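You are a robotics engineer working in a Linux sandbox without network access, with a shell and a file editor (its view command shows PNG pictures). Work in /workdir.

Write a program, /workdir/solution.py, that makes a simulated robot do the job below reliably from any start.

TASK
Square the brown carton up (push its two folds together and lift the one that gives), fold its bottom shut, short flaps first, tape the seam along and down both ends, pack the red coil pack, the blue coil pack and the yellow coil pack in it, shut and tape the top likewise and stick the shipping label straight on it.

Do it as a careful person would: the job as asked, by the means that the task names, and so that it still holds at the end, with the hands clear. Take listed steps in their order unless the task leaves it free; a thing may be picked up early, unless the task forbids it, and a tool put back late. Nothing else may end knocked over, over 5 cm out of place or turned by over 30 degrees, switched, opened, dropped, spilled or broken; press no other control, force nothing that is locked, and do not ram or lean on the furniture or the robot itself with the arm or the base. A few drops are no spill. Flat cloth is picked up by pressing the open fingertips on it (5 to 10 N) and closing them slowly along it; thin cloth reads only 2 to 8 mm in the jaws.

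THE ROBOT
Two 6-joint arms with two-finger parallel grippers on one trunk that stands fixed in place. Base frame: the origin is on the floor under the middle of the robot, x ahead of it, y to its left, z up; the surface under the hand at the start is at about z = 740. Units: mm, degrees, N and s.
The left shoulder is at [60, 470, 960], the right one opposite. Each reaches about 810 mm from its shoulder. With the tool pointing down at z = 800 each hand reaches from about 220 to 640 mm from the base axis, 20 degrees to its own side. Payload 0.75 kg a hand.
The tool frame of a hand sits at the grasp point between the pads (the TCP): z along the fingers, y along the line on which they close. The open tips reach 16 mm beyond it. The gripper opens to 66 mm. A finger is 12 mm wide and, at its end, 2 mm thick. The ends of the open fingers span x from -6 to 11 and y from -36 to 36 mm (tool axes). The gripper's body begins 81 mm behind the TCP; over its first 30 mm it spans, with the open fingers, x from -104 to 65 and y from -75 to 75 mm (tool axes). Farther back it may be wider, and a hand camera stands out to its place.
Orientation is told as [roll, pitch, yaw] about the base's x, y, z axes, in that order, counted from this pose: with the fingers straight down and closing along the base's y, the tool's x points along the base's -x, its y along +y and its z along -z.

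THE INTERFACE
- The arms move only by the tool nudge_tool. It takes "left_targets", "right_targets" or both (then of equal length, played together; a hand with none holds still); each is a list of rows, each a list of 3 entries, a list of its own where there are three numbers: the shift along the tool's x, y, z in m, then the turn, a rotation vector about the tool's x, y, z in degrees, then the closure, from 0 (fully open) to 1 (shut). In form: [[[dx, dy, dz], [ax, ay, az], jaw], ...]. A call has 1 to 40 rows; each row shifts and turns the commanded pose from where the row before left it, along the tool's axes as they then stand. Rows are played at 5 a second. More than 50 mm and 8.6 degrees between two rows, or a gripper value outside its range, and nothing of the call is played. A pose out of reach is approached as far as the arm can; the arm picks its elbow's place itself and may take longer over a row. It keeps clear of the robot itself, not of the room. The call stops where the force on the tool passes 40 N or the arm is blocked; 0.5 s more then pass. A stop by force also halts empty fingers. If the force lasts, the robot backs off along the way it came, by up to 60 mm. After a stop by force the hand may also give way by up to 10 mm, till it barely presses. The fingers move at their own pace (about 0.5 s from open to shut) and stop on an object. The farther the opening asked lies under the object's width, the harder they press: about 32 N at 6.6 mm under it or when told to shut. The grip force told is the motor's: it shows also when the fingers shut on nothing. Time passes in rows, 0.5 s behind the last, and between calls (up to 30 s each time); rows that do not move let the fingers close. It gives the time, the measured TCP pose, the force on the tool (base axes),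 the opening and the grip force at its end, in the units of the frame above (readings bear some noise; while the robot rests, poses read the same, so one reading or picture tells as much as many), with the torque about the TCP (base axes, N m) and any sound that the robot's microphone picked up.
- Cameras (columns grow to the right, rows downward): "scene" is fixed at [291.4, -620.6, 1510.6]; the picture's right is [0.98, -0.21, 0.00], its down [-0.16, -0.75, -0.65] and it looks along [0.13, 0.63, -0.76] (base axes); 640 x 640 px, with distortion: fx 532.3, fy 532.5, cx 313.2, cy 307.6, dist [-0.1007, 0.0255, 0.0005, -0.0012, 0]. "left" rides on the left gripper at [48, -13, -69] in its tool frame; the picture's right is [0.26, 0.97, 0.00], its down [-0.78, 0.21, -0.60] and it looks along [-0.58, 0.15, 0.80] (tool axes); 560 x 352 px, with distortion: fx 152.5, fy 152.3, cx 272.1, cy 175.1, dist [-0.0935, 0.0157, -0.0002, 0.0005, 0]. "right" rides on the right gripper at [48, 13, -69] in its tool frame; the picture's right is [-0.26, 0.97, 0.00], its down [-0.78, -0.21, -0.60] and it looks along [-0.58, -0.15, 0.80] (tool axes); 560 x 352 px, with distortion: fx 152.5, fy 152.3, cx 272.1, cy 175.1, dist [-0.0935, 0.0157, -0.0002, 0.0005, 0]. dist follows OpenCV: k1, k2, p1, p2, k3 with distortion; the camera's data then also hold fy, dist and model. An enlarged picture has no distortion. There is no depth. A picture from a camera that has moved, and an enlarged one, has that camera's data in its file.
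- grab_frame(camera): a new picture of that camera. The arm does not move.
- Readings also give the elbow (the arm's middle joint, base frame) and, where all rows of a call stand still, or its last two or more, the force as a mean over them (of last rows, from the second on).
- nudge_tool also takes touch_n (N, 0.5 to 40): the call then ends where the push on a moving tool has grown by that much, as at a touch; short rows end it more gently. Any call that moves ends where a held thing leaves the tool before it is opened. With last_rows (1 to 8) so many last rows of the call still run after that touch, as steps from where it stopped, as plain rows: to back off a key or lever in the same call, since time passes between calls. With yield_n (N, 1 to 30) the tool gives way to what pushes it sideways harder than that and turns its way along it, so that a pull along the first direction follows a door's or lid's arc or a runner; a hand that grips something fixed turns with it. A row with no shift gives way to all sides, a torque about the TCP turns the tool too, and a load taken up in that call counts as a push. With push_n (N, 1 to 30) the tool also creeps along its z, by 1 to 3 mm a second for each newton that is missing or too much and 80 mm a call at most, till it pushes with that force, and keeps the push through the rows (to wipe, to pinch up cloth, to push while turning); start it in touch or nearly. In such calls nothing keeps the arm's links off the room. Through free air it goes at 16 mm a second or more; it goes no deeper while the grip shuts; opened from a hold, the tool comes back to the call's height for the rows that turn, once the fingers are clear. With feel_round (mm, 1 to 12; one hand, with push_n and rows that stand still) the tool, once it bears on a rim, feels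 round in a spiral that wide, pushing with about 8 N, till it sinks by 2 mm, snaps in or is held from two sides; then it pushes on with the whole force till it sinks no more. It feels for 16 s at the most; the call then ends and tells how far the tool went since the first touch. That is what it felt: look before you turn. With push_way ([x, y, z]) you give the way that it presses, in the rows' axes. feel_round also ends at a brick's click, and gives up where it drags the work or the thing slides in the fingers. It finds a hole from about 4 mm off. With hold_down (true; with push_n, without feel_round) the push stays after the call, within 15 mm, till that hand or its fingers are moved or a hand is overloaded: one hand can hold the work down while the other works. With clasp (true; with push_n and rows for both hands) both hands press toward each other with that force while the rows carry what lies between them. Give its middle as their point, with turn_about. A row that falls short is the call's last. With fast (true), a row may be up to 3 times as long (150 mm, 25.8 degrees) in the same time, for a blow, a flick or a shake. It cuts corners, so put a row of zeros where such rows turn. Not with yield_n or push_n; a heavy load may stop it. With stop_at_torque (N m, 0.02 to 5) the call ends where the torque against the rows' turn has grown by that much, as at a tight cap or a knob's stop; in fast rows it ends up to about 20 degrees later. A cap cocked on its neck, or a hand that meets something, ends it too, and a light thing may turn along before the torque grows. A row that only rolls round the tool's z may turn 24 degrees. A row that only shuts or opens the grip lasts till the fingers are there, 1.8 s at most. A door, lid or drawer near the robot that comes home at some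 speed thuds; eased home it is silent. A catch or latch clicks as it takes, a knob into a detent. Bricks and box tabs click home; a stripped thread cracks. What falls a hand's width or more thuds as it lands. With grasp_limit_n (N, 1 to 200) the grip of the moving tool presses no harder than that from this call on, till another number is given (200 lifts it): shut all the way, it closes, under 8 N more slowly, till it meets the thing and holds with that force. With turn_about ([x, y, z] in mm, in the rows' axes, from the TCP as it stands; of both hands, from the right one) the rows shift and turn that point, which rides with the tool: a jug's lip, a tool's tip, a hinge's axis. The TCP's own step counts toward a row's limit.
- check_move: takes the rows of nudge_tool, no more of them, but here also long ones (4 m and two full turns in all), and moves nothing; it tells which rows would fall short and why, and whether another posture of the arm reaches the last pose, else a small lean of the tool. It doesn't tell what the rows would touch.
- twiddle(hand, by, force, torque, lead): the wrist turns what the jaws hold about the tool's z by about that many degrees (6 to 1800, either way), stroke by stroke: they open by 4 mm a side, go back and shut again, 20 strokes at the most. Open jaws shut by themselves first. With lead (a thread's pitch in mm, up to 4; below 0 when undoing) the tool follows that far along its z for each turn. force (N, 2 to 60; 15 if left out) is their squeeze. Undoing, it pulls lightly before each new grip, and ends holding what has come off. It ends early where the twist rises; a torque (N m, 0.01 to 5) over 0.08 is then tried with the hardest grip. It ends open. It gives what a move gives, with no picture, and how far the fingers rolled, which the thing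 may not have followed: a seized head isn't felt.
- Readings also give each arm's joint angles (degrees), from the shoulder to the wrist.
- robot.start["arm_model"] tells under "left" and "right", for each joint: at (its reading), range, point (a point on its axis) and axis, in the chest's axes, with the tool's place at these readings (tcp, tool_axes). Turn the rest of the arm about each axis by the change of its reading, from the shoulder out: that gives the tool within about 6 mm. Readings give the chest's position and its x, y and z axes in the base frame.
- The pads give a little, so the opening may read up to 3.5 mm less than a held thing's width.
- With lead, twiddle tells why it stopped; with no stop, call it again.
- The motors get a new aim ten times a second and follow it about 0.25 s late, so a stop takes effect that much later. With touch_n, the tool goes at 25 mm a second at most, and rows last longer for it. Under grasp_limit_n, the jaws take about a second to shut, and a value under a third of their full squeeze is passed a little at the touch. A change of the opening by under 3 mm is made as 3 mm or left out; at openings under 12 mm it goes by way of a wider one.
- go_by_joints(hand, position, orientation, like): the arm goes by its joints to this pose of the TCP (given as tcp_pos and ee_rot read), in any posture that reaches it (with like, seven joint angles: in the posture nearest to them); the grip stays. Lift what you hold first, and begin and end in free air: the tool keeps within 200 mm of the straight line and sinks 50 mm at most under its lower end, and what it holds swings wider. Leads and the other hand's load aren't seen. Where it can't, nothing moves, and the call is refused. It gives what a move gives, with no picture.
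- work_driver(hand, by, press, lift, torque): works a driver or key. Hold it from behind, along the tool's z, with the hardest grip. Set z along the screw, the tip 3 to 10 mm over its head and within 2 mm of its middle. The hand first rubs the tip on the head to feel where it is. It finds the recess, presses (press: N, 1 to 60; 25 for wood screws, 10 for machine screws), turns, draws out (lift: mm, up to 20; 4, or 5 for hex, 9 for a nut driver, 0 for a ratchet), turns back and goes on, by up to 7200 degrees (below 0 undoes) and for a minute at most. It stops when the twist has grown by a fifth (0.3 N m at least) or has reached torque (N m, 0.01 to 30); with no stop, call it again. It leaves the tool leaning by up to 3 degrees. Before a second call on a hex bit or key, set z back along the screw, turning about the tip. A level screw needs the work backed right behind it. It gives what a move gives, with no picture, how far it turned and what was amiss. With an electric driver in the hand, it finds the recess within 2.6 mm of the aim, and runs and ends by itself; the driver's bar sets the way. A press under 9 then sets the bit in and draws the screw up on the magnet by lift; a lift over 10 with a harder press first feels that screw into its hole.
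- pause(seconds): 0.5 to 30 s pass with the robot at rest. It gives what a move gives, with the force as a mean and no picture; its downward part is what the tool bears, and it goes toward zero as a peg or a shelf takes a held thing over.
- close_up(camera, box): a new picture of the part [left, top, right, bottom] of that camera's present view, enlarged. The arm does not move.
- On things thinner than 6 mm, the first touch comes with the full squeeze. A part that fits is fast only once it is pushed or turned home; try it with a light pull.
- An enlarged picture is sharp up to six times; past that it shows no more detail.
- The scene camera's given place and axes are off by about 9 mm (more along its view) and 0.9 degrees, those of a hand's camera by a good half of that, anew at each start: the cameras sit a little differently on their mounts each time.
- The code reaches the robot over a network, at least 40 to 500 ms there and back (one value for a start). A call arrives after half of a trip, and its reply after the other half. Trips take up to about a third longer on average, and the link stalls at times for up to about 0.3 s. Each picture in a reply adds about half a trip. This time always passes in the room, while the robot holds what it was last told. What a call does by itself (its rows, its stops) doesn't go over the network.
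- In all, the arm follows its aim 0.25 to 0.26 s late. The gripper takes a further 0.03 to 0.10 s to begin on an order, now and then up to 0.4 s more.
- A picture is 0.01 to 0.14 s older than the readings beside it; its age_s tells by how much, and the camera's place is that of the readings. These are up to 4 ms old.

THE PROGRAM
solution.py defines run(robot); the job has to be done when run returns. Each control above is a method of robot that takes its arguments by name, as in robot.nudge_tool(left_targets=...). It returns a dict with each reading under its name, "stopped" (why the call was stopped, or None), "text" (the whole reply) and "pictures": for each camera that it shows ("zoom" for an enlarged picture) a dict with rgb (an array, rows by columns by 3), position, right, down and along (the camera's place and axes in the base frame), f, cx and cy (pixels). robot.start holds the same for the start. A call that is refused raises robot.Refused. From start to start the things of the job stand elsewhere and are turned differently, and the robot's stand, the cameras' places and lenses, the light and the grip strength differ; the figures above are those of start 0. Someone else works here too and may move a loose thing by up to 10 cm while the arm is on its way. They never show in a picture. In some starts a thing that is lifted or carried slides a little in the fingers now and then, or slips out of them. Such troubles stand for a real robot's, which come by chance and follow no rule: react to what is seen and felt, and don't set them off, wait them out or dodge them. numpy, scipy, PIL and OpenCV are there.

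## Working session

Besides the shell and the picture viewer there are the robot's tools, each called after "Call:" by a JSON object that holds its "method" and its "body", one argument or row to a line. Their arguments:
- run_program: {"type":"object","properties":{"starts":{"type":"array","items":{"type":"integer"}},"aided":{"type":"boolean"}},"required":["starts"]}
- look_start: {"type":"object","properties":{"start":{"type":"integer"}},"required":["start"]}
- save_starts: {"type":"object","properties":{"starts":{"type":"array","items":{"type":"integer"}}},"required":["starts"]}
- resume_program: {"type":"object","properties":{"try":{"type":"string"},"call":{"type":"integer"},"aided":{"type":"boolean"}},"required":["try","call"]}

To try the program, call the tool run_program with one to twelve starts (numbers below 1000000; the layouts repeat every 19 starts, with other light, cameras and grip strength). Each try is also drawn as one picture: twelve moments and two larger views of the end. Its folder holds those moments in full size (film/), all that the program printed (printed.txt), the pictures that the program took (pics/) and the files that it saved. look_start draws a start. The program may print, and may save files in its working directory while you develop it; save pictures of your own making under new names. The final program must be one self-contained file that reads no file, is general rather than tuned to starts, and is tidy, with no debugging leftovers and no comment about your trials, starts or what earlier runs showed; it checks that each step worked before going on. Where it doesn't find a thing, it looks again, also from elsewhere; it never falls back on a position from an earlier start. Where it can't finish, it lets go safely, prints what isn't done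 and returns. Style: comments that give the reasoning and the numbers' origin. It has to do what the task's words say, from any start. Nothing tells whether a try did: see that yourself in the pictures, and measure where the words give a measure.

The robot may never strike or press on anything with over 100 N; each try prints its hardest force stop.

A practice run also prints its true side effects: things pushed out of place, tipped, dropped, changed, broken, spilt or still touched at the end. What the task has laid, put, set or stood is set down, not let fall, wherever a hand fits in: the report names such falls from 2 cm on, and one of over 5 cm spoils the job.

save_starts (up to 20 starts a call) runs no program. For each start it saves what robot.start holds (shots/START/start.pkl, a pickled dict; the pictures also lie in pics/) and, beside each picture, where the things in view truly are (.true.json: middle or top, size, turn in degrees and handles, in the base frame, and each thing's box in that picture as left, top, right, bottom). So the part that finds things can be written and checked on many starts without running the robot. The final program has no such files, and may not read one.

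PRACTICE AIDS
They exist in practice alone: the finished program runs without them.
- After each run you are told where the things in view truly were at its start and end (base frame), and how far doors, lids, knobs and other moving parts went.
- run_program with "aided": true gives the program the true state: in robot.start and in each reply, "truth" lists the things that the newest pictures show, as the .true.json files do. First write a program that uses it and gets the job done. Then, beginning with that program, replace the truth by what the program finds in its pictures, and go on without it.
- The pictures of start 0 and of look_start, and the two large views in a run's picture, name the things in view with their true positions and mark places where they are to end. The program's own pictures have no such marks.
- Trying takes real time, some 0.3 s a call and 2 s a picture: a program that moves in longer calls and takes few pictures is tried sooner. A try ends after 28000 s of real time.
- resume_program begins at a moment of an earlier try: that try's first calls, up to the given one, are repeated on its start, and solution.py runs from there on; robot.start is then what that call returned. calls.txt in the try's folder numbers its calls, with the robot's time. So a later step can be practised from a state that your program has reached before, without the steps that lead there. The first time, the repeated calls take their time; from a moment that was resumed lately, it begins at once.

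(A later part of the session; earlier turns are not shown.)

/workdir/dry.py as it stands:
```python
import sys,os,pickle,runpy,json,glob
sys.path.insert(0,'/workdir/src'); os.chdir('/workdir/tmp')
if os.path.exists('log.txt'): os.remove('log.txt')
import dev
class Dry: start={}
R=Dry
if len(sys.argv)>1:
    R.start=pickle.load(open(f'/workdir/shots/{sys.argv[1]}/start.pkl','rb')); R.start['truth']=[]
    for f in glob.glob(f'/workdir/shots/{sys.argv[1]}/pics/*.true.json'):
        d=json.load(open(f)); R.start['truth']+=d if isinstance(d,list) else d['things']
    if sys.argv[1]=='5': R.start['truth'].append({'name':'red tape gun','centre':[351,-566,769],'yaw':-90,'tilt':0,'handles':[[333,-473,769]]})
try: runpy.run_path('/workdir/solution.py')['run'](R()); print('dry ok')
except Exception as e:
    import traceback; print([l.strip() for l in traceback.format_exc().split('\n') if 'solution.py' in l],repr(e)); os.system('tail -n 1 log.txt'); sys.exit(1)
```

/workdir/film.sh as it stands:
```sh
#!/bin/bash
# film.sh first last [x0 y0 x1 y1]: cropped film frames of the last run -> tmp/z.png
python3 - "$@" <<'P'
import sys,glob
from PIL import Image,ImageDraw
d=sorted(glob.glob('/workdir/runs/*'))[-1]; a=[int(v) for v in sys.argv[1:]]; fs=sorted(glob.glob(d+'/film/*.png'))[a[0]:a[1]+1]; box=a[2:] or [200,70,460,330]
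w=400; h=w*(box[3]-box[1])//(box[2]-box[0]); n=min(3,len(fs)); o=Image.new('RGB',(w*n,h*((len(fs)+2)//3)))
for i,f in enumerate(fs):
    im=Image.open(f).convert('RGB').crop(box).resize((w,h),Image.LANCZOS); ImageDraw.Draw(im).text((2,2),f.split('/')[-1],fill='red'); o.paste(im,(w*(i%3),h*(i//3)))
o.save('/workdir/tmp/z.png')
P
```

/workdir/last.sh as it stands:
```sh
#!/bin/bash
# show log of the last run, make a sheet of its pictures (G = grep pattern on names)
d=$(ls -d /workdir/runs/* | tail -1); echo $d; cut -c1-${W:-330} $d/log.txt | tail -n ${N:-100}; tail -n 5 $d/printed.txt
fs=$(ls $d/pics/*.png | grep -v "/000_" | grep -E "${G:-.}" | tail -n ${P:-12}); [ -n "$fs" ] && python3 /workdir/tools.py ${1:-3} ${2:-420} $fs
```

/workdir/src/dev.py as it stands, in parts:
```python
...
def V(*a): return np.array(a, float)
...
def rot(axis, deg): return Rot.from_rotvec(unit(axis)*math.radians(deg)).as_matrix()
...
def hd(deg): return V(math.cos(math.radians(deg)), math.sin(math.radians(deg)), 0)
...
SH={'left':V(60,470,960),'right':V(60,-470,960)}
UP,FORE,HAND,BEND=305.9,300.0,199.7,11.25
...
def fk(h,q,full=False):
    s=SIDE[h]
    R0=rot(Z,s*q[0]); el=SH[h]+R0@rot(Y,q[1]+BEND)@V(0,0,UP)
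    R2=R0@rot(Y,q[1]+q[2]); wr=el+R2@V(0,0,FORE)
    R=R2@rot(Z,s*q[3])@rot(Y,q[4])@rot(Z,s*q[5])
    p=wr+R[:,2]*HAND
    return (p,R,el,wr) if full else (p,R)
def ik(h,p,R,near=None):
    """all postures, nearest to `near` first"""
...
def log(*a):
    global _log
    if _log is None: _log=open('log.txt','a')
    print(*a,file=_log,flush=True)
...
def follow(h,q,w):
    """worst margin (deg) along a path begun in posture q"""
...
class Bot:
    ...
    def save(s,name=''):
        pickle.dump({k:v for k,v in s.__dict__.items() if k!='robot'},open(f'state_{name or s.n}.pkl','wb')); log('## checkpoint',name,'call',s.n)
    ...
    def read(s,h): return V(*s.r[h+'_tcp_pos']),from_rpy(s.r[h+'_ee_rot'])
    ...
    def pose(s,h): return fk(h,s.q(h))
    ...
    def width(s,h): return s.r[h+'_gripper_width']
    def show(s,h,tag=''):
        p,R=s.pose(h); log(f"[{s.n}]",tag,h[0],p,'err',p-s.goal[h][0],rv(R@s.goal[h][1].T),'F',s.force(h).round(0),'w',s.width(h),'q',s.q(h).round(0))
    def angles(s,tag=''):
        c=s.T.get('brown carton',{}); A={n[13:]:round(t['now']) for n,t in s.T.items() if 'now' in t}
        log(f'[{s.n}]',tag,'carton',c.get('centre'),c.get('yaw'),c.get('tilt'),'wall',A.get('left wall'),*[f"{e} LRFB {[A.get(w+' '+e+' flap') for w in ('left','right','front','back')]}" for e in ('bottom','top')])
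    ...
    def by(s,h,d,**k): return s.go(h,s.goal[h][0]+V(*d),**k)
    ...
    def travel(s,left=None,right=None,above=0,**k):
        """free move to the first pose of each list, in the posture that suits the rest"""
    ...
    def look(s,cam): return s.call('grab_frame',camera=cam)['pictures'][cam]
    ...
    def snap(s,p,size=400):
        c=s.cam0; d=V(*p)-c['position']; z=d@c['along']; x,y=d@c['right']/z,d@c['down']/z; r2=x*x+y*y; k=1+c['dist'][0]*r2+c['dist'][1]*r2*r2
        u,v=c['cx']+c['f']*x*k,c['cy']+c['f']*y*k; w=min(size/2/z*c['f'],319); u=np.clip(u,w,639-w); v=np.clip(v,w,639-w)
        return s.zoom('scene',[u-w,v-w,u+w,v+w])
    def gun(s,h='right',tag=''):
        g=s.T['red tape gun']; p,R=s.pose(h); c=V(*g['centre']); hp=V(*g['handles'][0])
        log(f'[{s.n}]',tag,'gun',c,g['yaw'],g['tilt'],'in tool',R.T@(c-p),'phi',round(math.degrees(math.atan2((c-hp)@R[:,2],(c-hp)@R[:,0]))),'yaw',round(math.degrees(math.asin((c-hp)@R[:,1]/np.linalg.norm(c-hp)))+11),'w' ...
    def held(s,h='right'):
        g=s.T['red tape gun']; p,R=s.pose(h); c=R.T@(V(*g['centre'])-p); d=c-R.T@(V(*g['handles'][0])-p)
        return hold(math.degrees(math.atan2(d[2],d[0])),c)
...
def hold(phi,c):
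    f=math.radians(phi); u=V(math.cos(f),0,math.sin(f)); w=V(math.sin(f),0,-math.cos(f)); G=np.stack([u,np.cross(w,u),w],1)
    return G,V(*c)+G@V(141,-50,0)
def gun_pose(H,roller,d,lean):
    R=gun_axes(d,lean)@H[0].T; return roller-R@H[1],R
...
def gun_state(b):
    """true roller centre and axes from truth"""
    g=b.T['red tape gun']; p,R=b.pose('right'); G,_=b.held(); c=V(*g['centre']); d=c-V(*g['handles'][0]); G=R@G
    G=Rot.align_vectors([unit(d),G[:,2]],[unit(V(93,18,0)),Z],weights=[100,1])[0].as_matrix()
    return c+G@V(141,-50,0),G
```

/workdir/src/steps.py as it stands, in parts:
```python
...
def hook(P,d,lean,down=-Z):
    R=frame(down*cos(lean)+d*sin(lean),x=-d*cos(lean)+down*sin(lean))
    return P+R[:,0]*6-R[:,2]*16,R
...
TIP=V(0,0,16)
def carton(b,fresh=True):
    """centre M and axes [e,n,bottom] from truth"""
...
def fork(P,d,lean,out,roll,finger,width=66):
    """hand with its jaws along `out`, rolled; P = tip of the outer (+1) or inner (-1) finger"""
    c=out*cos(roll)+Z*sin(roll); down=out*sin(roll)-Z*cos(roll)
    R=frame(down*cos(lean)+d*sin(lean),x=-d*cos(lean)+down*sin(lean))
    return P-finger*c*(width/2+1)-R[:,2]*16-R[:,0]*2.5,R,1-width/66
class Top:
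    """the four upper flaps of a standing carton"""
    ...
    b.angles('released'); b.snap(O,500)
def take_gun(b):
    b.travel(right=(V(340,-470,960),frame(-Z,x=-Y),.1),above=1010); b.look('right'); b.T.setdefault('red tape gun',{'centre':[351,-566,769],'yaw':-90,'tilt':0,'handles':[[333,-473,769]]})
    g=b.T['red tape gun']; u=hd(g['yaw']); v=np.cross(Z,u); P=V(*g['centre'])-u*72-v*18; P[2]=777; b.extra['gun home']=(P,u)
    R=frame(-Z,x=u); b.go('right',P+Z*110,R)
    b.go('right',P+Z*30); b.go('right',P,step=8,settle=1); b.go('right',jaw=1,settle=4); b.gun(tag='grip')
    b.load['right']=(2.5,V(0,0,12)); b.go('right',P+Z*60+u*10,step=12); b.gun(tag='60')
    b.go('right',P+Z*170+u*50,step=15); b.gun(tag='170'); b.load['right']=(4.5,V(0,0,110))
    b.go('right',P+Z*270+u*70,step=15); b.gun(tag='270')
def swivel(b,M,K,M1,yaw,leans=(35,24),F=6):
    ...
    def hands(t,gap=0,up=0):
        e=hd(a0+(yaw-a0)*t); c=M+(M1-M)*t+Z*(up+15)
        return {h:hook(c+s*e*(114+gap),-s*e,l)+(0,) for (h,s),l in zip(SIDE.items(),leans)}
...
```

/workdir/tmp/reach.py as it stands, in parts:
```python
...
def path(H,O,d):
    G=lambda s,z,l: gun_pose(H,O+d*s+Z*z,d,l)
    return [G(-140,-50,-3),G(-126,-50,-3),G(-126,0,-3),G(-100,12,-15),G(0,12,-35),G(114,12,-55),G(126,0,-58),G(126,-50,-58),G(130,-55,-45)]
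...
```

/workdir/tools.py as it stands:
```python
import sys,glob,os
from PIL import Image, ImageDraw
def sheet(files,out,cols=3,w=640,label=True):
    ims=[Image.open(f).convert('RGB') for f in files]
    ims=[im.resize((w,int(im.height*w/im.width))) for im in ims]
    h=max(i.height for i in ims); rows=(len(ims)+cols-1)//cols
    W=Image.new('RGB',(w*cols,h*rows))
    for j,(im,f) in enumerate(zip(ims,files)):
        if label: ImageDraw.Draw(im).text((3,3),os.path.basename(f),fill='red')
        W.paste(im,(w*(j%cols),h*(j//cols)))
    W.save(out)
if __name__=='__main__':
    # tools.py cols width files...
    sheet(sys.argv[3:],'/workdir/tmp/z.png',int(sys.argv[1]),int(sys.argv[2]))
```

```bash
cd /workdir && G='zoom|left' W=200 ./last.sh 3 480
```

```text
/workdir/runs/051_start5
resumed /workdir/runs/048_start5/state_ready.pkl 112
give [51.3 10.2 -1.5]
give [-2.4 17.  49.8]
[114] touch roller [-125.9    1.6  -48. ] lean -2 roll -1 F [19.  8.  1.] w 21.6 carton [ 0.2  2.3 -0.1] -32.0
[116] press 4 roller [-126.4    2.5  -48.7] lean -3 roll 0 F [20.  7.  1.] w 21.8 carton [ 0.2  2.3 -0.1] -32.0
[118] press 8 roller [-124.2    5.8  -51.4] lean -4 roll -1 F [20.  5.  0.] w 22.1 carton [ 0.2  2.3 -0.1] -32.0
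[119] note: heard: rip
[120] up -40 roller [-123.5    9.3  -36.9] lean -5 roll -2 F [ -4.  -6. -13.] w 22.6 carton [ 0.2  2.3 -0.1] -32.0
[121] note: heard: rip
[122] up -25 roller [-125.4   11.1  -19.4] lean -6 roll -3 F [-12. -11. -13.] w 22.6 carton [ 0.2  2.3 -0.1] -32.0
[124] up -10 roller [-125.4   11.5   -4.4] lean -6 roll -3 F [-13. -11. -14.] w 22.6 carton [ 0.2  2.3 -0.1] -32.0
[127] corner 0 roller [-112.8   11.8    8.8] lean -4 roll -2 F [-15. -10. -14.] w 22.6 carton [ 0.2  2.3 -0.1] -32.0
[128] note: heard: rip
[129] corner 30 roller [-122.1    8.     0.1] lean -8 roll -1 F [18.  7.  8.] w 22.6 carton [ 0.2  2.3 -0.1] -32.0
[131] corner 60 roller [-124.6    1.3   -9.5] lean -12 roll 1 F [17.  9.  4.] w 22.4 carton [ 0.2  2.3 -0.1] -32.0
[133] corner 90 roller [-124.3   -2.8   -5.3] lean -16 roll 1 F [17. 10.  6.] w 21.8 carton [ 0.2  2.3 -0.1] -32.0
[134] note: heard: rip, rip
[135] -40 roller [-55.   -1.7  10.3] lean -29 roll 0 F [ 9. 11.  5.] w 22.1 carton [ 0.2  2.3 -0.1] -32.0
[140] note: stopped in row 4 (left hand): the force on the tool passed its limit at 40 N (the readings are from after the stop); the commanded pose is now the measured one
                                                   ~~~~~~^^^^^^^^^^^^^^^^^^^^^
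  File "/workdir/src/dev.py", line 157, in move
    if not may_stop: raise RuntimeError('stopped')
                     ^^^^^^^^^^^^^^^^^^^^^^^^^^^^^
RuntimeError: stopped
```

```bash
cd /workdir
cat > solution.py <<'E'
import sys; sys.path.insert(0,'/workdir/src')
from steps import *
def run(robot):
    b=Bot(robot,'/workdir/runs/048_start5/state_ready.pkl'); M,K=b.extra['pose']
    t=Top(M,K); e,f,O=t.e,t.f,t.O+4*Z
    H=b.held(); d=-e; G=lambda s,z,lean: gun_pose(H,O+d*s+Z*z,d,lean)
    def st(tag):
        b.look('scene'); r,A=gun_state(b); r=r-O; c=V(*b.T['brown carton']['centre'])+f*77-M; p,R=b.pose('right'); x=p+R@H[1]-O; p,R=fk('right',ik('right',*b.cmd['right'],b.qg['right'])[0]+b.off['right']); y=p+R@H[1]-O
        log(f'[{b.n}]',tag,'roller',V(r@d,r@f,r[2]),'read',V(x@d,x@f,x[2]),'cmd',V(y@d,y@f,y[2]).round(),'lean',round(math.degrees(math.atan2(A[:,0]@d,-A[2,0]))),'roll',round(math.degrees(math.asin(A[2,2]))),'w',b.width('right'),'carton',V(c@d,c@f,c[2]).round(),b.T['brown carton']['yaw'])
    def go(s,z,l,Fd,Fz,**k):
        b.push['right']=(d*Fd-Z*Fz,H[1]); b.go('right',*G(s,z,l),step=4,**k); st(f'{s} {z} {l} F {Fd} {Fz}')
    go(-126,-60,-3,0,0); go(-126,-60,-3,6,0,settle=4); go(-126,-45,-3,6,0); go(-126,-30,-3,6,0); go(-126,-15,-3,6,0); go(-126,0,-3,3,0,settle=3); go(-118,10,-8,2,1,settle=3); go(-105,10,-12,2,4,settle=3); go(-90,10,-15,2,6,settle=2)
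    b.snap(O-d*114-Z*30,130); go(-45,10,-25,2,6)
    del b.push['left']; b.by('left',Z*15,step=5); b.by('left',Z*25+f*40+d*20)
    L=lambda z: hook(O-e*40+f*55+Z*z,hd(-90),55)+(1,)
    b.go('left',*L(40)); b.go('left',*L(0),step=8); b.push['left']=(-Z*7,TIP); b.go('left',settle=3); b.show('left')
    go(100,10,-63,2,6); b.save('corner'); go(115,10,-63,1,3,settle=3); go(126,0,-63,0,1,settle=3); go(126,-10,-63,-4,0,settle=3); go(126,-20,-63,-7,1,settle=2)
    for z in (-35,-50,-60): go(126,z,-63,-7,1)
    b.snap(O+d*114,200); b.save('down')
    for l in (-55,-50,-45,-40,-35,-30): go(126+max(0,l+55)*.5,-60,l,-7,0,turn=2,settle=1)
    b.snap(O+d*114,200); go(165,-55,-40,0,0); b.snap(O+d*130,200)
E
python3 dry.py
```

```text
dry ok
```

Call:
{"method": "resume_program", "body": {
  "try": "048_start5",
  "call": 112,
  "aided": true
}}

```text
start 5: the program ran to its end; ended at 415 s after 60 calls; force stops 0; side effects: order carton back bottom is still touched; order gun is still touched; picture: runs/052_start5/film.png
truly, at the start (base frame, mm): brown carton middle [412.0, -144.0, 742.0], turned -83.0 degrees; red coil pack middle [423.0, 302.0, 766.0], turned -88.0 degrees; brown carton inside top [368.0, -150.0, 819.0], turned -83.0 degrees; blue coil pack middle [425.0, 214.0, 766.0], turned -90.0 degrees; yellow coil pack middle [426.0, 126.0, 766.0], turned -87.0 degrees; shipping label middle [619.0, -307.0, 815.0], turned -84.0 degrees; grey pack tray middle [425.0, 214.0, 747.0], turned -89.0 degrees; brown carton front bottom flap middle [324.0, -156.0, 742.0], turned to 0.0 degrees (shut 90.0, open 0.0); brown carton left bottom flap middle [324.0, -121.0, 749.0], turned to 0.0 degrees (shut 90.0, open 0.0); brown carton left wall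 middle [408.0, -110.0, 749.0], turned to 2.0 degrees (shut 90.0, open 0.0); brown carton back bottom flap middle [344.0, -305.0, 751.0], turned to 0.2 degrees (shut 90.0, open 0.0); brown carton back wall middle [432.0, -293.0, 751.0], turned to 178.0 degrees (shut 90.0, open 0.0); blue work shirt middle [625.0, 288.0, 784.0], its own corners (two of the hem, then the upper outer ends) [[533.0, 280.0, 743.0], [636.0, 306.0, 742.0], [545.0, 164.0, 752.0], [558.0, 347.0, 741.0]], the middle of its top edge [734.0, 257.0, 745.0], 12% lying open; brown carton right wall middle [436.0, -328.0, 744.0], turned to 2.0 degrees (shut 90.0, open 0.0); brown carton left top flap middle [492.0, -99.0, 749.0], turned to 0.0 degrees (shut 90.0, open 0.0); brown carton front top flap middle [501.0, -133.0, 742.0], turned to 0.0 degrees (shut 90.0, open 0.0)
truly, at the end (base frame, mm): brown carton middle [356.0, -168.0, 866.0], turned -32.0 degrees; red coil pack middle [423.0, 302.0, 766.0], turned -88.0 degrees; brown carton inside top [397.0, -103.0, 911.0], turned -32.0 degrees; blue coil pack middle [425.0, 214.0, 766.0], turned -90.0 degrees; yellow coil pack middle [426.0, 126.0, 766.0], turned -87.0 degrees; shipping label middle [619.0, -307.0, 815.0], turned -84.0 degrees; brown carton back bottom flap middle [418.0, -70.0, 917.0], turned to 90.3 degrees (shut 90.0, open 0.0); brown carton left bottom flap middle [335.0, -63.0, 913.0], turned to 90.0 degrees (shut 90.0, open 0.0); brown carton back wall middle [438.0, -38.0, 866.0], turned to 90.2 degrees (shut 90.0, open 0.0); red tape gun middle [212.0, 18.0, 1005.0], turned -28.0 degrees; brown carton front bottom flap middle [376.0, -135.0, 917.0], turned to 90.1 degrees (shut 90.0, open 0.0); brown carton left wall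 middle [302.0, -43.0, 866.0], turned to 89.8 degrees (shut 90.0, open 0.0); brown carton right bottom flap middle [459.0, -142.0, 913.0], turned to 90.0 degrees (shut 90.0, open 0.0); brown carton left top flap middle [302.0, -43.0, 781.0], turned to -0.0 degrees (shut 90.0, open 0.0); brown carton right wall middle [491.0, -163.0, 866.0], turned to 89.8 degrees (shut 90.0, open 0.0); brown carton front top flap middle [356.0, -168.0, 778.0], turned to 0.3 degrees (shut 90.0, open 0.0)
truly, parts that move: brown carton front bottom flap turns from 90 (shut) to 0 (open) degrees: 0 at the start, 0 to 90.4 on the way, 90.1 at the end; brown carton left bottom flap turns from 90 (shut) to 0 (open) degrees: 0 at the start, 0 to 90.1 on the way, 90 at the end; brown carton left wall turns from 90 (shut) to 0 (open) degrees: 2 at the start, 2 to 89.9 on the way, 89.8 at the end; brown carton back bottom flap turns from 90 (shut) to 0 (open) degrees: 0.2 at the start, 0.2 to 90.3 on the way, 90.3 at the end; brown carton back wall turns from 90 (shut) to 0 (open) degrees: 178 at the start, 90.1 to 178 on the way, 90.2 at the end; brown carton right wall turns from 90 (shut) to 0 (open) degrees: 2 at the start, 2 to 89.9 on the way, 89.8 at the end; brown carton left top flap turns from 90 (shut) to 0 (open) degrees: 0 at the start, 0 to 0 on the way, -0 at the end; brown carton front top flap turns from 90 (shut) to 0 (open) degrees: 0 at the start, -0.1 to 0.5 on the way, 0.3 at the end
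```

```bash
cd /workdir && G='zoom|left' W=200 ./last.sh 4 400
```

```text
/workdir/runs/052_start5
resumed /workdir/runs/048_start5/state_ready.pkl 112
[114] -126 -60 -3 F 0 0 roller [-127.1    2.8  -53.1] read [-127.9    3.6  -54.4] cmd [-130.    8.  -31.] lean -2 roll -1 w 21.6 carton [ 0.  2. -0.] -32.0
[116] -126 -60 -3 F 6 0 roller [-122.8    2.4  -54.7] read [-116.7    3.3  -54.7] cmd [-99.  14. -33.] lean -3 roll 0 w 21.8 carton [ 0.  2. -0.] -32.0
[118] -126 -45 -3 F 6 0 roller [-123.9    3.9  -37.4] read [-113.2    3.6  -36.9] cmd [-99.  14. -21.] lean -4 roll -1 w 22.1 carton [ 0.  2. -0.] -32.0
[120] -126 -30 -3 F 6 0 roller [-124.6    5.2  -24.7] read [-111.5    4.5  -23.3] cmd [-98.  13. -17.] lean -5 roll -1 w 22.1 carton [ 0.  2. -0.] -32.0
[122] -126 -15 -3 F 6 0 roller [-124.9    8.    -8.9] read [-110.4    4.    -7.7] cmd [-97.  13.  -1.] lean -5 roll -2 w 22.1 carton [ 0.  2. -0.] -32.0
[124] -126 0 -3 F 3 0 roller [-111.5    8.8    9.8] read [-109.3    4.2   10.4] cmd [-113.    9.   14.] lean -2 roll -2 w 21.6 carton [ 0.  2. -0.] -32.0
[126] -118 10 -8 F 2 1 roller [-112.1    5.6   11.6] read [-109.3    2.8   11.6] cmd [-110.    6.   34.] lean -7 roll -1 w 21.6 carton [ 0.  2. -0.] -32.0
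[127] note: heard: rip
[128] -105 10 -12 F 2 4 roller [-100.3    3.7    9.9] read [-100.2    0.5   10.4] cmd [-96.   3.  19.] lean -11 roll -1 w 21.6 carton [ 1.  1. -0.] -32.0
[129] note: heard: rip
[130] -90 10 -15 F 2 6 roller [-89.5   2.1   9.7] read [-87.5  -0.2  10.1] cmd [-79.  -0.   9.] lean -15 roll 0 w 21.6 carton [ 1.  1. -0.] -32.0
[132] note: heard: rip, rip
[133] -45 10 -25 F 2 6 roller [-43.   3.  10.] read [-39.4   0.4   9. ] cmd [-33.  -2.   7.] lean -25 roll -1 w 21.6 carton [ 1.  1. -0.] -32.0
[138]  l [396.6 -22.5 934.6] err [ 4.8 -2.9  9.3] [-1.2 -0.2  0.6] F [ 3. -1. 29.] w 0.0 q [ 44.  30.  88.  70.  39. -95.]
[139] note: heard: rip, rip, rip
[140] note: heard: rip, rip, rip
[141] 100 10 -63 F 2 6 roller [96.  -2.   9.5] read [104.6  -2.6  -5.4] cmd [109.  -1.  -4.] lean -67 roll 1 w 22.4 carton [ 1.  1. -0.] -32.0
## checkpoint corner call 141
[142] note: heard: snap, rip
[143] 115 10 -63 F 1 3 roller [120.8   0.2   1.5] read [120.   -0.9   2.9] cmd [118.   1.  10.] lean -62 roll 0 w 21.6 carton [ 1.  1. -0.] -32.0
[145] 126 0 -63 F 0 1 roller [127.8   0.8  -1.4] read [127.8   0.8  -1.6] cmd [126.   3.   9.] lean -63 roll -1 w 21.6 carton [ 1.  1. -0.] -32.0
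[147] 126 -10 -63 F -4 0 roller [127.4   2.9  -9.6] read [124.    1.9  -4.1] cmd [115.   3.   5.] lean -62 roll -1 w 21.8 carton [ 1.  1. -0.] -32.0
[149] 126 -20 -63 F -7 1 roller [127.2   0.1 -23.7] read [121.    0.8 -14.5] cmd [109.   1.  -7.] lean -61 roll 0 w 22.1 carton [ 1.  1. -0.] -32.0
[151] 126 -35 -63 F -7 1 roller [126.5   3.5 -39.6] read [119.6   0.4 -28.7] cmd [109.   1. -22.] lean -61 roll -1 w 22.1 carton [ 1.  1. -0.] -32.0
[153] 126 -50 -63 F -7 1 roller [127.    5.5 -56.7] read [118.6  -0.5 -43.6] cmd [108.   1. -37.] lean -60 roll -1 w 22.4 carton [ 1.  1. -0.] -32.0
[155] 126 -60 -63 F -7 1 roller [126.2   5.1 -69.8] read [118.    0.9 -55.9] cmd [108.   1. -48.] lean -60 roll 0 w 22.6 carton [ 1.  1. -0.] -32.0
## checkpoint down call 156
[158] 126.0 -60 -55 F -7 0 roller [127.7   9.2 -70.8] read [113.5   2.4 -54.6] cmd [104.   5. -30.] lean -52 roll -1 w 22.6 carton [ 1.  1. -0.] -32.0
[160] 128.5 -60 -50 F -7 0 roller [128.1  10.5 -68.9] read [112.2   2.8 -53. ] cmd [103.   5. -29.] lean -47 roll -2 w 22.6 carton [ 1.  1. -0.] -32.0
[162] 131.0 -60 -45 F -7 0 roller [128.8  10.9 -65.1] read [110.9   2.7 -50.7] cmd [103.   6. -28.] lean -42 roll -1 w 22.6 carton [ 1.  1. -0.] -32.0
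[163] note: heard: snap
[164] 133.5 -60 -40 F -7 0 roller [130.1  12.2 -63.3] read [111.7   2.9 -50.8] cmd [103.   6. -28.] lean -37 roll -2 w 22.6 carton [ 1.  1. -0.] -32.0
[166] 136.0 -60 -35 F -7 0 roller [131.7  11.2 -58.3] read [112.7   3.2 -47.4] cmd [103.   7. -29.] lean -33 roll -2 w 22.6 carton [-0.  1. -0.] -32.0
[168] 138.5 -60 -30 F -7 0 roller [136.3  13.  -56.9] read [116.2   5.3 -46.9] cmd [104.   7. -29.] lean -28 roll -2 w 22.6 carton [-0.  1. -0.] -32.0
[171] 165 -55 -40 F 0 0 roller [182.5  12.2 -60.5] read [164.3   4.1 -49.6] cmd [161.   8. -41.] lean -34 roll -3 w 22.6 carton [-0.  1. -0.] -32.0
```

View /workdir/tmp/z.png

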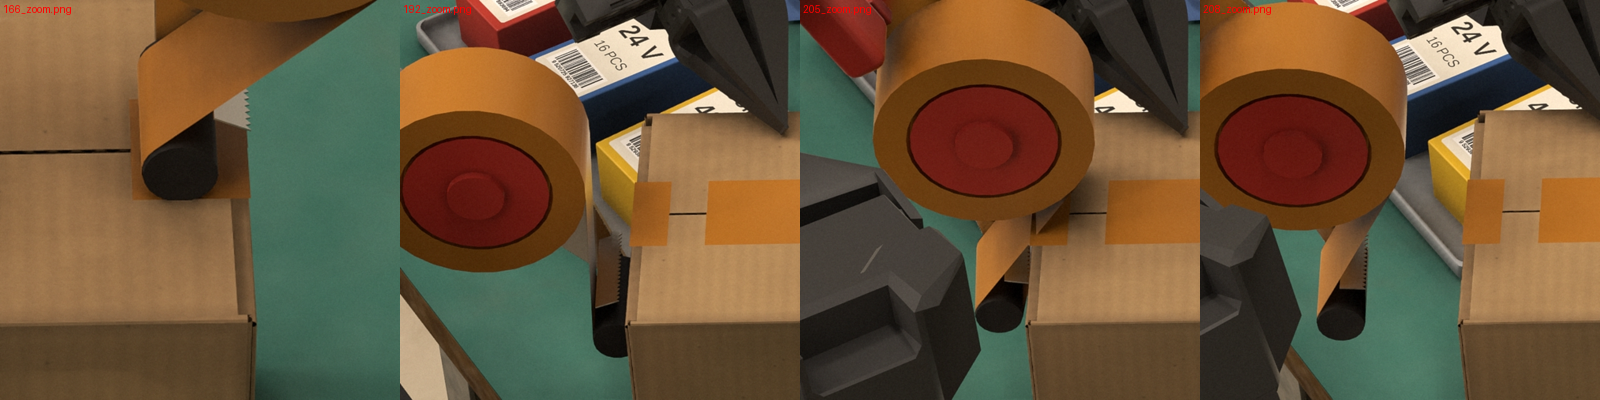

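```bash
cd /workdir
sed -i 's/V(141,-50,0)/V(137.6,-46,0)/g' src/dev.py
cat > tmp/reach2.py <<'E'
import sys; sys.path.insert(0,'/workdir/src')
from steps import *
def Hof(phi,grip=-72):
    G,_=hold(phi,(0,0,0)); return G,V(2,0,10)+G@V(137.6-grip,-28,0)
def path(H,O,d,lw):
    G=lambda s,z,l: gun_pose(H,O+d*s+Z*z,d,l)
    return [G(-145,-35,0),G(-128,-35,0),G(-128,5,0),G(-100,14,-15),G(0,14,-30),G(100,14,-45),G(114,14,lw),G(128,0,lw),G(128,-35,lw),G(130,-35,-38)]
def score(H,O,d,lw):
    w=path(H,O,d,lw); c=[follow('right',q,w) for q in ik('right',*w[0])]
    far=max(np.linalg.norm(p-R[:,2]*HAND-SH['right']) for p,R in w)
    return min(max(c,default=-99),(604-far)/2)
for phi in (62,72,82):
  H=Hof(phi)
  for top in (921,850):
    print('phi',phi,'top',top)
    for h in (135,145,155,165,175):
        row=[score(H,V(x,y,top),hd(h),-65) for x in (330,370,410) for y in (-100,-140,-180,-220,-260)]
        if max(row)>0: print('%5d'%h,' | '.join(' '.join('%3d'%v if v>-5 else '  .' for v in row[i:i+5]) for i in (0,5,10)))
E
python3 tmp/reach2.py; python3 - <<'P'
import json,glob
for s in range(19):
    T={}
    for f in glob.glob(f'/workdir/shots/{s}/pics/*.true.json'):
        d=json.load(open(f))
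        for t in (d if isinstance(d,list) else d['things']): T[t['name']]=t
    g=lambda n:(str([int(v) for v in T[n]['centre'][:2]])+str(int(T[n].get('yaw',0)))) if n in T else '-'
    print(s,'O',g('brown carton'),'label',g('shipping label'),'tray',g('grey pack tray'),'gun',g('red tape gun'),[ (n[:10],[int(v) for v in t['centre'][:2]]) for n,t in T.items() if not any(k in n for k in('carton','pack','label','gun'))])
P
```

```text
phi 62 top 921
  135   .   .   5  12  14 |   .   .   9  17  19 |   .   .  11  21  23
  145   .  15  18  19  20 |   2  21  23  24  24 |   6  12  17  21  23
  155  21  24  25  24  23 |   7  14  20  24  26 |   .   0   5   9  11
  165   9  16  22  26  25 |   .   2   8  12  16 |   .   .   .   .   0
  175   .   4  11  17  21 |   .   .   .   2   6 |   .   .   .   .   .
phi 62 top 850
  135   .   .  12  17  20 |   .   .  16  22  24 |   .   .  17  26  28
  145   4  19  23  25  26 |   9  22  27  27  27 |  13  24  28  28  27
  155  26  28  27  26  25 |  28  28  27  27  26 |  12  19  25  26  26
  165  27  27  26  25  24 |  14  22  26  25  24 |   .   6  12  17  20
  175  16  25  25  24  22 |   1   9  16  22  22 |   .   .   0   5   9
phi 72 top 921
  135   .   .   .   1   5 |   .   .   .   6  10 |   .   .   .  10  14
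  145   .   0   8  10  12 |   .   5  13  15  17 |   .   .   2   6  10
  155   6  13  16  17  17 |   .   0   6  11  15 |   .   .   .   .   0
  165   .   3  10  16  20 |   .   .   .   1   5 |   .   .   .   .   .
  175   .   .   0   7  12 |   .   .   .   .   . |   .   .   .   .   .
phi 72 top 850
  135   .   .   .   8  12 |   .   .   0  12  16 |   .   .   2  16  20
  145   .   7  14  17  19 |   .  12  18  21  23 |   .  16  22  25  27
  155  18  20  22  23  24 |  12  20  27  27  27 |   .   5  11  16  20
  165  15  24  27  27  26 |   0   9  16  22  25 |   .   .   0   6  10
  175   3  13  21  25  25 |   .   .   6  12  18 |   .   .   .   .   1
phi 82 top 921
  135   .   .   .   .  -3 |   .   .   .   .   0 |   .   .   .  -2   4
  145   .   .  -3   1   4 |   .   .   1   6   8 |   .   .   .   .   .
  155   .   0   7   9  10 |   .   .   .   .   4 |   .   .   .   .   .
  165   .   .   .   5  10 |   .   .   .   .   . |   .   .   .   .   .
  175   .   .   .   .   4 |   .   .   .   .   . |   .   .   .   .   .
phi 82 top 850
  135   .   .   .  -3   3 |   .   .   .   0   7 |   .   .   .   4  10
  145   .   .   3   8  11 |   .   .   8  12  15 |   .   0   9  14  18
  155   5  11  14  16  18 |   .   6  14  20  22 |   .   .   .   4   9
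  165   1  11  19  22  22 |   .   .   4  11  17 |   .   .   .   .   1
  175   .   1  10  18  25 |   .   .   .   3  10 |   .   .   .   .   .
0 O [365, -100]-88 label [567, -227]-78 tray [339, 244]-104 gun - []
1 O [397, -78]-102 label [640, -225]-85 tray [378, 228]-97 gun - []
2 O [417, -138]-84 label [619, -282]-62 tray [412, 174]-106 gun - []
3 O - label [590, -368]-100 tray [375, 197]-103 gun - []
4 O [319, -75]-90 label [533, -285]-90 tray [314, 232]-88 gun - [('blue work ', [525, 338])]
5 O [412, -144]-83 label [619, -307]-84 tray [425, 214]-89 gun - [('blue work ', [625, 288])]
6 O [421, -83]-80 label [673, -363]-72 tray [438, 215]-92 gun - [('blue work ', [675, 238])]
7 O - label [633, -335]-90 tray [399, 190]-90 gun - []
8 O [436, -61]-108 label [621, -232]-60 tray [439, 278]-89 gun - []
9 O [396, -91]-106 label [561, -331]-116 tray [347, 245]-86 gun - [('blue work ', [576, 338])]
10 O - label [551, -264]-111 tray [378, 275]94 gun - []
11 O [376, -105]-83 label [560, -290]-83 tray [334, 246]-75 gun - [('blue work ', [575, 338])]
12 O [388, -130]-100 label [605, -367]-87 tray [418, 214]86 gun - []
13 O [407, -40]-97 label [568, -321]-94 tray [347, 239]-94 gun - [('blue work ', [576, 338])]
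14 O [472, -173]-104 label [683, -325]-75 tray [465, 123]-96 gun - []
15 O [369, -75]-90 label [583, -285]-90 tray [349, 240]-90 gun - []
16 O [369, -25]-90 label [583, -235]-90 tray [349, 290]-90 gun - [('blue work ', [576, 388])]
17 O [369, -75]-90 label [583, -285]-90 tray [349, 240]-90 gun - [('blue work ', [576, 338])]
18 O [369, -25]-90 label [583, -235]-90 tray [349, 290]-90 gun - [('blue work ', [576, 388])]
```

```bash
cd /workdir && python3 - <<'P'
s=open('src/steps.py').read()
s=s.replace('''def take_gun(b):''','''def take_gun(b,phi=72):''')
s=s.replace('''    b.go('right',P+Z*270+u*70,step=15); b.gun(tag='270')''','''    b.go('right',P+Z*250+u*70,step=15); b.gun(tag='250')
    if type(b.robot).__name__=='Dry': return
    G=b.held()[0]; a=phi-math.degrees(math.atan2(G[2,0],G[0,0]))
    b.go('right',R=rot(np.cross(Z,u),a)@R,turn=3,settle=3); b.gun(tag='tilt'); b.go('right',R=R); b.gun(tag='back')''')
s=s.replace('''        e=hd(a0+(yaw-a0)*t); c=M+(M1-M)*t+Z*(up+15)''','''        e=hd(a0+(yaw-a0)*t); c=M+(M1-M)*min(1,t*3)+Z*(up+15)''')
open('src/steps.py','w').write(s)
P
cat > solution.py <<'E'
import sys; sys.path.insert(0,'/workdir/src')
from steps import *
def run(robot):
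    b=Bot(robot,'/workdir/runs/042_start5/state_shut.pkl'); M,K=b.extra['pose']
    swivel(b,M,K,V(372,-180,866),-33,(40,20)); M,K=carton(b); t=Top(M,K); e,f,O=t.e,t.f,t.O+4*Z
    g=rot(Z,-25)@e; L=lambda s,z,w=66: fork(O+e*s+Z*(z+6),g,50,np.cross(Z,g),0,0,w)
    b.travel(left=[L(-60,85),L(-60,0)],above=1010)
    b.go('left',*L(-60,40),step=6); b.push['left']=(-Z*4,TIP); b.go('left',*L(-60,5),step=6); b.angles('5')
    b.push['left']=(-Z*8,TIP); b.go('left',*L(-60,0),step=8,settle=4); b.angles('flat'); b.show('left'); b.save('held')
    take_gun(b); b.look('right')
    H=b.held() if type(robot).__name__!='Dry' else hold(72,(28,-15.4,82)); b.load['right']=(4.5,H[1]+H[0]@V(-112,51,0)); d=-e; G=lambda s,z,lean: gun_pose(H,O+d*s+Z*z,d,lean)
    def st(tag):
        b.look('scene'); r,A=gun_state(b); r=r-O; c=V(*b.T['brown carton']['centre'])+f*77-M; p,R=b.pose('right'); x=p+R@H[1]-O; p,R=fk('right',ik('right',*b.cmd['right'],b.qg['right'])[0]+b.off['right']); y=p+R@H[1]-O
        log(f'[{b.n}]',tag,'roller',V(r@d,r@f,r[2]),'read',V(x@d,x@f,x[2]),'cmd',V(y@d,y@f,y[2]).round(),'lean',round(math.degrees(math.atan2(A[:,0]@d,-A[2,0]))),'roll',round(math.degrees(math.asin(A[2,2]))),'w',b.width('right'),'carton',V(c@d,c@f,c[2]).round(),b.T['brown carton']['yaw'])
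    def go(s,z,l,Fd,Fz,**k):
        b.push['right']=(d*Fd-Z*Fz,H[1]); b.go('right',*G(s,z,l),step=4,**k); st(f'{s} {z} {l} F {Fd} {Fz}')
    b.travel(right=[G(-170,-30,0),G(-128,-35,0),G(-128,0,0),G(0,14,-35),G(128,14,-62),G(128,-35,-62)],above=1080)
    go(-140,-35,0,0,0); b.save('ready'); go(-128,-35,0,0,0)
    for F in (2,4,6,8,10): go(-128,-35,0,F,0,settle=3)
    go(-128,-12,0,10,0); go(-128,-12,0,0,0,settle=3); b.snap(O-d*114-Z*30,130)
E
python3 dry.py
```

```text
dry ok
```

Call:
{"method": "resume_program", "body": {
  "try": "042_start5",
  "call": 86,
  "aided": true
}}

```text
start 5: the program ran to its end; ended at 358 s after 44 calls; force stops 0; side effects: order carton left bottom is still touched; order carton back bottom is still touched; order gun is still touched; picture: runs/053_start5/film.png
truly, at the start (base frame, mm): brown carton middle [412.0, -144.0, 742.0], turned -83.0 degrees; red coil pack middle [423.0, 302.0, 766.0], turned -88.0 degrees; brown carton inside top [368.0, -150.0, 819.0], turned -83.0 degrees; blue coil pack middle [425.0, 214.0, 766.0], turned -90.0 degrees; yellow coil pack middle [426.0, 126.0, 766.0], turned -87.0 degrees; shipping label middle [619.0, -307.0, 815.0], turned -84.0 degrees; grey pack tray middle [425.0, 214.0, 747.0], turned -89.0 degrees; brown carton front bottom flap middle [324.0, -156.0, 742.0], turned to 0.0 degrees (shut 90.0, open 0.0); brown carton left bottom flap middle [324.0, -121.0, 749.0], turned to 0.0 degrees (shut 90.0, open 0.0); brown carton left wall middle [408.0, -110.0, 749.0], turned to 2.0 degrees (shut 90.0, open 0.0); brown carton back bottom flap middle [344.0, -305.0, 751.0], turned to 0.2 degrees (shut 90.0, open 0.0); brown carton back wall middle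 [432.0, -293.0, 751.0], turned to 178.0 degrees (shut 90.0, open 0.0); blue work shirt middle [625.0, 288.0, 784.0], its own corners (two of the hem, then the upper outer ends) [[533.0, 280.0, 743.0], [636.0, 306.0, 742.0], [545.0, 164.0, 752.0], [558.0, 347.0, 741.0]], the middle of its top edge [734.0, 257.0, 745.0], 12% lying open; brown carton right wall middle [436.0, -328.0, 744.0], turned to 2.0 degrees (shut 90.0, open 0.0); brown carton left top flap middle [492.0, -99.0, 749.0], turned to 0.0 degrees (shut 90.0, open 0.0); brown carton front top flap middle [501.0, -133.0, 742.0], turned to 0.0 degrees (shut 90.0, open 0.0)
truly, at the end (base frame, mm): brown carton middle [337.0, -235.0, 866.0], turned -33.0 degrees; red coil pack middle [423.0, 302.0, 766.0], turned -88.0 degrees; blue coil pack middle [425.0, 214.0, 766.0], turned -90.0 degrees; yellow coil pack middle [426.0, 126.0, 766.0], turned -87.0 degrees; shipping label middle [619.0, -307.0, 815.0], turned -84.0 degrees; brown carton left bottom flap middle [317.0, -130.0, 912.0], turned to 91.3 degrees (shut 90.0, open 0.0); brown carton back bottom flap middle [401.0, -138.0, 917.0], turned to 90.4 degrees (shut 90.0, open 0.0); brown carton left wall middle [286.0, -109.0, 866.0], turned to 89.6 degrees (shut 90.0, open 0.0); brown carton front bottom flap middle [347.0, -219.0, 950.0], turned to 29.8 degrees (shut 90.0, open 0.0); red tape gun middle [524.0, -265.0, 1055.0], turned 30.0 degrees; brown carton back wall middle [422.0, -106.0, 866.0], turned to 90.4 degrees (shut 90.0, open 0.0); brown carton right bottom flap middle [441.0, -211.0, 913.0], turned to 90.1 degrees (shut 90.0, open 0.0); brown carton left top flap middle [286.0, -109.0, 781.0], turned to -0.0 degrees (shut 90.0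, open 0.0); brown carton front top flap middle [337.0, -234.0, 778.0], turned to 1.3 degrees (shut 90.0, open 0.0); brown carton right wall middle [473.0, -232.0, 866.0], turned to 89.6 degrees (shut 90.0, open 0.0); brown carton right top flap middle [473.0, -232.0, 781.0], turned to -0.0 degrees (shut 90.0, open 0.0)
truly, parts that move: brown carton front bottom flap turns from 90 (shut) to 0 (open) degrees: 0 at the start, 0 to 36.6 on the way, 29.8 at the end; brown carton left bottom flap turns from 90 (shut) to 0 (open) degrees: 0 at the start, 0 to 91.3 on the way, 91.3 at the end; brown carton left wall turns from 90 (shut) to 0 (open) degrees: 2 at the start, 2 to 89.7 on the way, 89.6 at the end; brown carton back bottom flap turns from 90 (shut) to 0 (open) degrees: 0.2 at the start, 0.2 to 90.4 on the way, 90.4 at the end; brown carton back wall turns from 90 (shut) to 0 (open) degrees: 178 at the start, 90.3 to 178 on the way, 90.4 at the end; brown carton right wall turns from 90 (shut) to 0 (open) degrees: 2 at the start, 2 to 89.7 on the way, 89.6 at the end; brown carton left top flap turns from 90 (shut) to 0 (open) degrees: 0 at the start, 0 to 0 on the way, -0 at the end; brown carton front top flap turns from 90 (shut) to 0 (open) degrees: 0 at the start, 0 to 1.3 on the way, 1.3 at the end
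```

```bash
cd /workdir && G='zoom|left' W=200 ./last.sh 4 400; ./film.sh 1 6 180 120 460 400
```

```text
/workdir/runs/053_start5
resumed /workdir/runs/042_start5/state_shut.pkl 86
carton [ 379.4 -170.   866.1] e [ 84. -55.   0.] bottom [  0.   0. 100.] 5 res 0.4
[97] 5 carton [337.0, -235.0, 866.0] -33.0 90 wall 90 bottom LRFB [90, 90, 30, 90] top LRFB [0, 0, 1, 1]
[98] flat carton [337.0, -235.0, 866.0] -33.0 90 wall 90 bottom LRFB [91, 90, 30, 90] top LRFB [0, 0, 1, 1]
[98]  l [ 330.1 -128.2  933. ] err [ 6.5 -0.2 -6.3] [ 1.3 -2.4 -1.4] F [-0. -5. 26.] w 65.8 q [ 68.  36.  75. -24.  21.  25.]
## checkpoint held call 98
[104] grip gun [ 348. -566.  769.] -88.0 0 in tool [ 74.5 -17.3   6.2] phi -1 yaw -1 w 21.8 F [-4. -0.  3.] err [-3.1  2.3 -1.1]
[105] 60 gun [ 346. -576.  809.] -90.0 16 in tool [ 74.1 -15.1  26.8] phi 16 yaw 1 w 21.8 F [ -1.   1. -13.] err [-2.6  1.6 -0.1]
[106] 170 gun [ 346. -593.  881.] -89.0 51 in tool [ 52.5 -15.7  63.9] phi 51 yaw 0 w 21.6 F [  2.   0. -12.] err [-3.1  2.7 -1.5]
[107] 250 gun [ 346. -616.  963.] -89.0 52 in tool [ 52.3 -15.3  64.7] phi 51 yaw 1 w 21.6 F [  2.   1. -12.] err [-3.1 -0.5  1.1]
[108] tilt gun [ 348. -587.  949.] -88.0 73 in tool [ 51.3 -15.7  64.1] phi 51 yaw 0 w 21.6 F [-7.  6. -9.] err [-1.4  1.   0.4]
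[109] back gun [ 347. -616.  964.] -89.0 53 in tool [ 52.  -15.3  64.5] phi 52 yaw 1 w 21.6 F [10. -5.  0.] err [-2.  -1.   2.1]
[113] -140 -35 0 F 0 0 roller [-137.9    5.8  -24.8] read [-139.9    1.   -27.8] cmd [-143.    7.  -10.] lean 1 roll -2 w 21.6 carton [-0. -1. -0.] -33.0
## checkpoint ready call 113
[115] -128 -35 0 F 0 0 roller [-129.8    4.7  -24.6] read [-130.5    0.4  -27.3] cmd [-131.    7.  -10.] lean 0 roll -2 w 21.6 carton [-0. -1. -0.] -33.0
[117] -128 -35 0 F 2 0 roller [-129.     4.2  -25.6] read [-129.2    0.1  -27.9] cmd [-122.    9.  -11.] lean 0 roll -2 w 21.6 carton [-0. -1. -0.] -33.0
[119] -128 -35 0 F 4 0 roller [-126.8    5.1  -25.5] read [-124.8    2.   -27.3] cmd [-113.   11.  -11.] lean 0 roll -2 w 21.8 carton [-0. -1. -0.] -33.0
[121] -128 -35 0 F 6 0 roller [-128.4    3.9  -27.6] read [-120.4    2.7  -28.7] cmd [-103.   13.  -12.] lean -1 roll -1 w 21.8 carton [-0. -1. -0.] -33.0
[123] -128 -35 0 F 8 0 roller [-129.     7.6  -29.6] read [-111.6    2.1  -29. ] cmd [-94.  15. -12.] lean -3 roll -2 w 22.6 carton [-0. -1. -0.] -33.0
[125] -128 -35 0 F 10 0 roller [-128.1    6.7  -29.8] read [-106.8    3.6  -28. ] cmd [-85.  16. -12.] lean -3 roll -2 w 22.9 carton [-0. -1. -0.] -33.0
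[127] -128 -12 0 F 10 0 roller [-127.7    9.5   -5. ] read [-106.5    4.7   -3.6] cmd [-84.  16.   4.] lean -3 roll -3 w 23.1 carton [-0. -1. -0.] -33.0
[129] -128 -12 0 F 0 0 roller [-127.4    5.1   -4. ] read [-123.4   -0.9   -3.9] cmd [-131.    6.    3.] lean -1 roll -2 w 21.8 carton [-0. -1. -0.] -33.0
```

View /workdir/tmp/z.png

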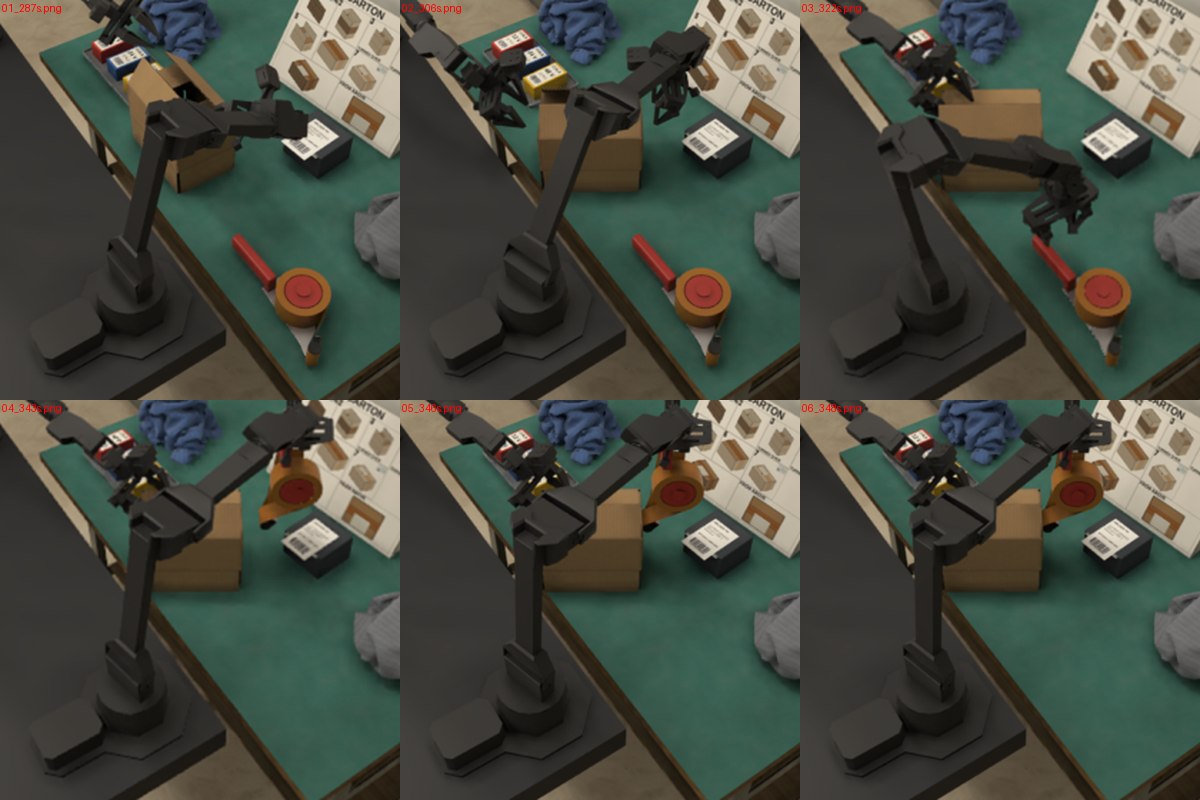

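```bash
cd /workdir && sed -i 's/rot(np.cross(Z,u),a)@R,turn=3/rot(np.cross(Z,u),-a)@R,turn=3/' src/steps.py && sed -i 's/g=rot(Z,-25)@e; L=lambda s,z,w=66: fork(O+e\*s+Z\*(z+6)/g=rot(Z,-8)@e; L=lambda s,z,w=66: fork(O+e*s-f*8+Z*(z+6)/' solution.py && python3 dry.py
```

```text
dry ok
```

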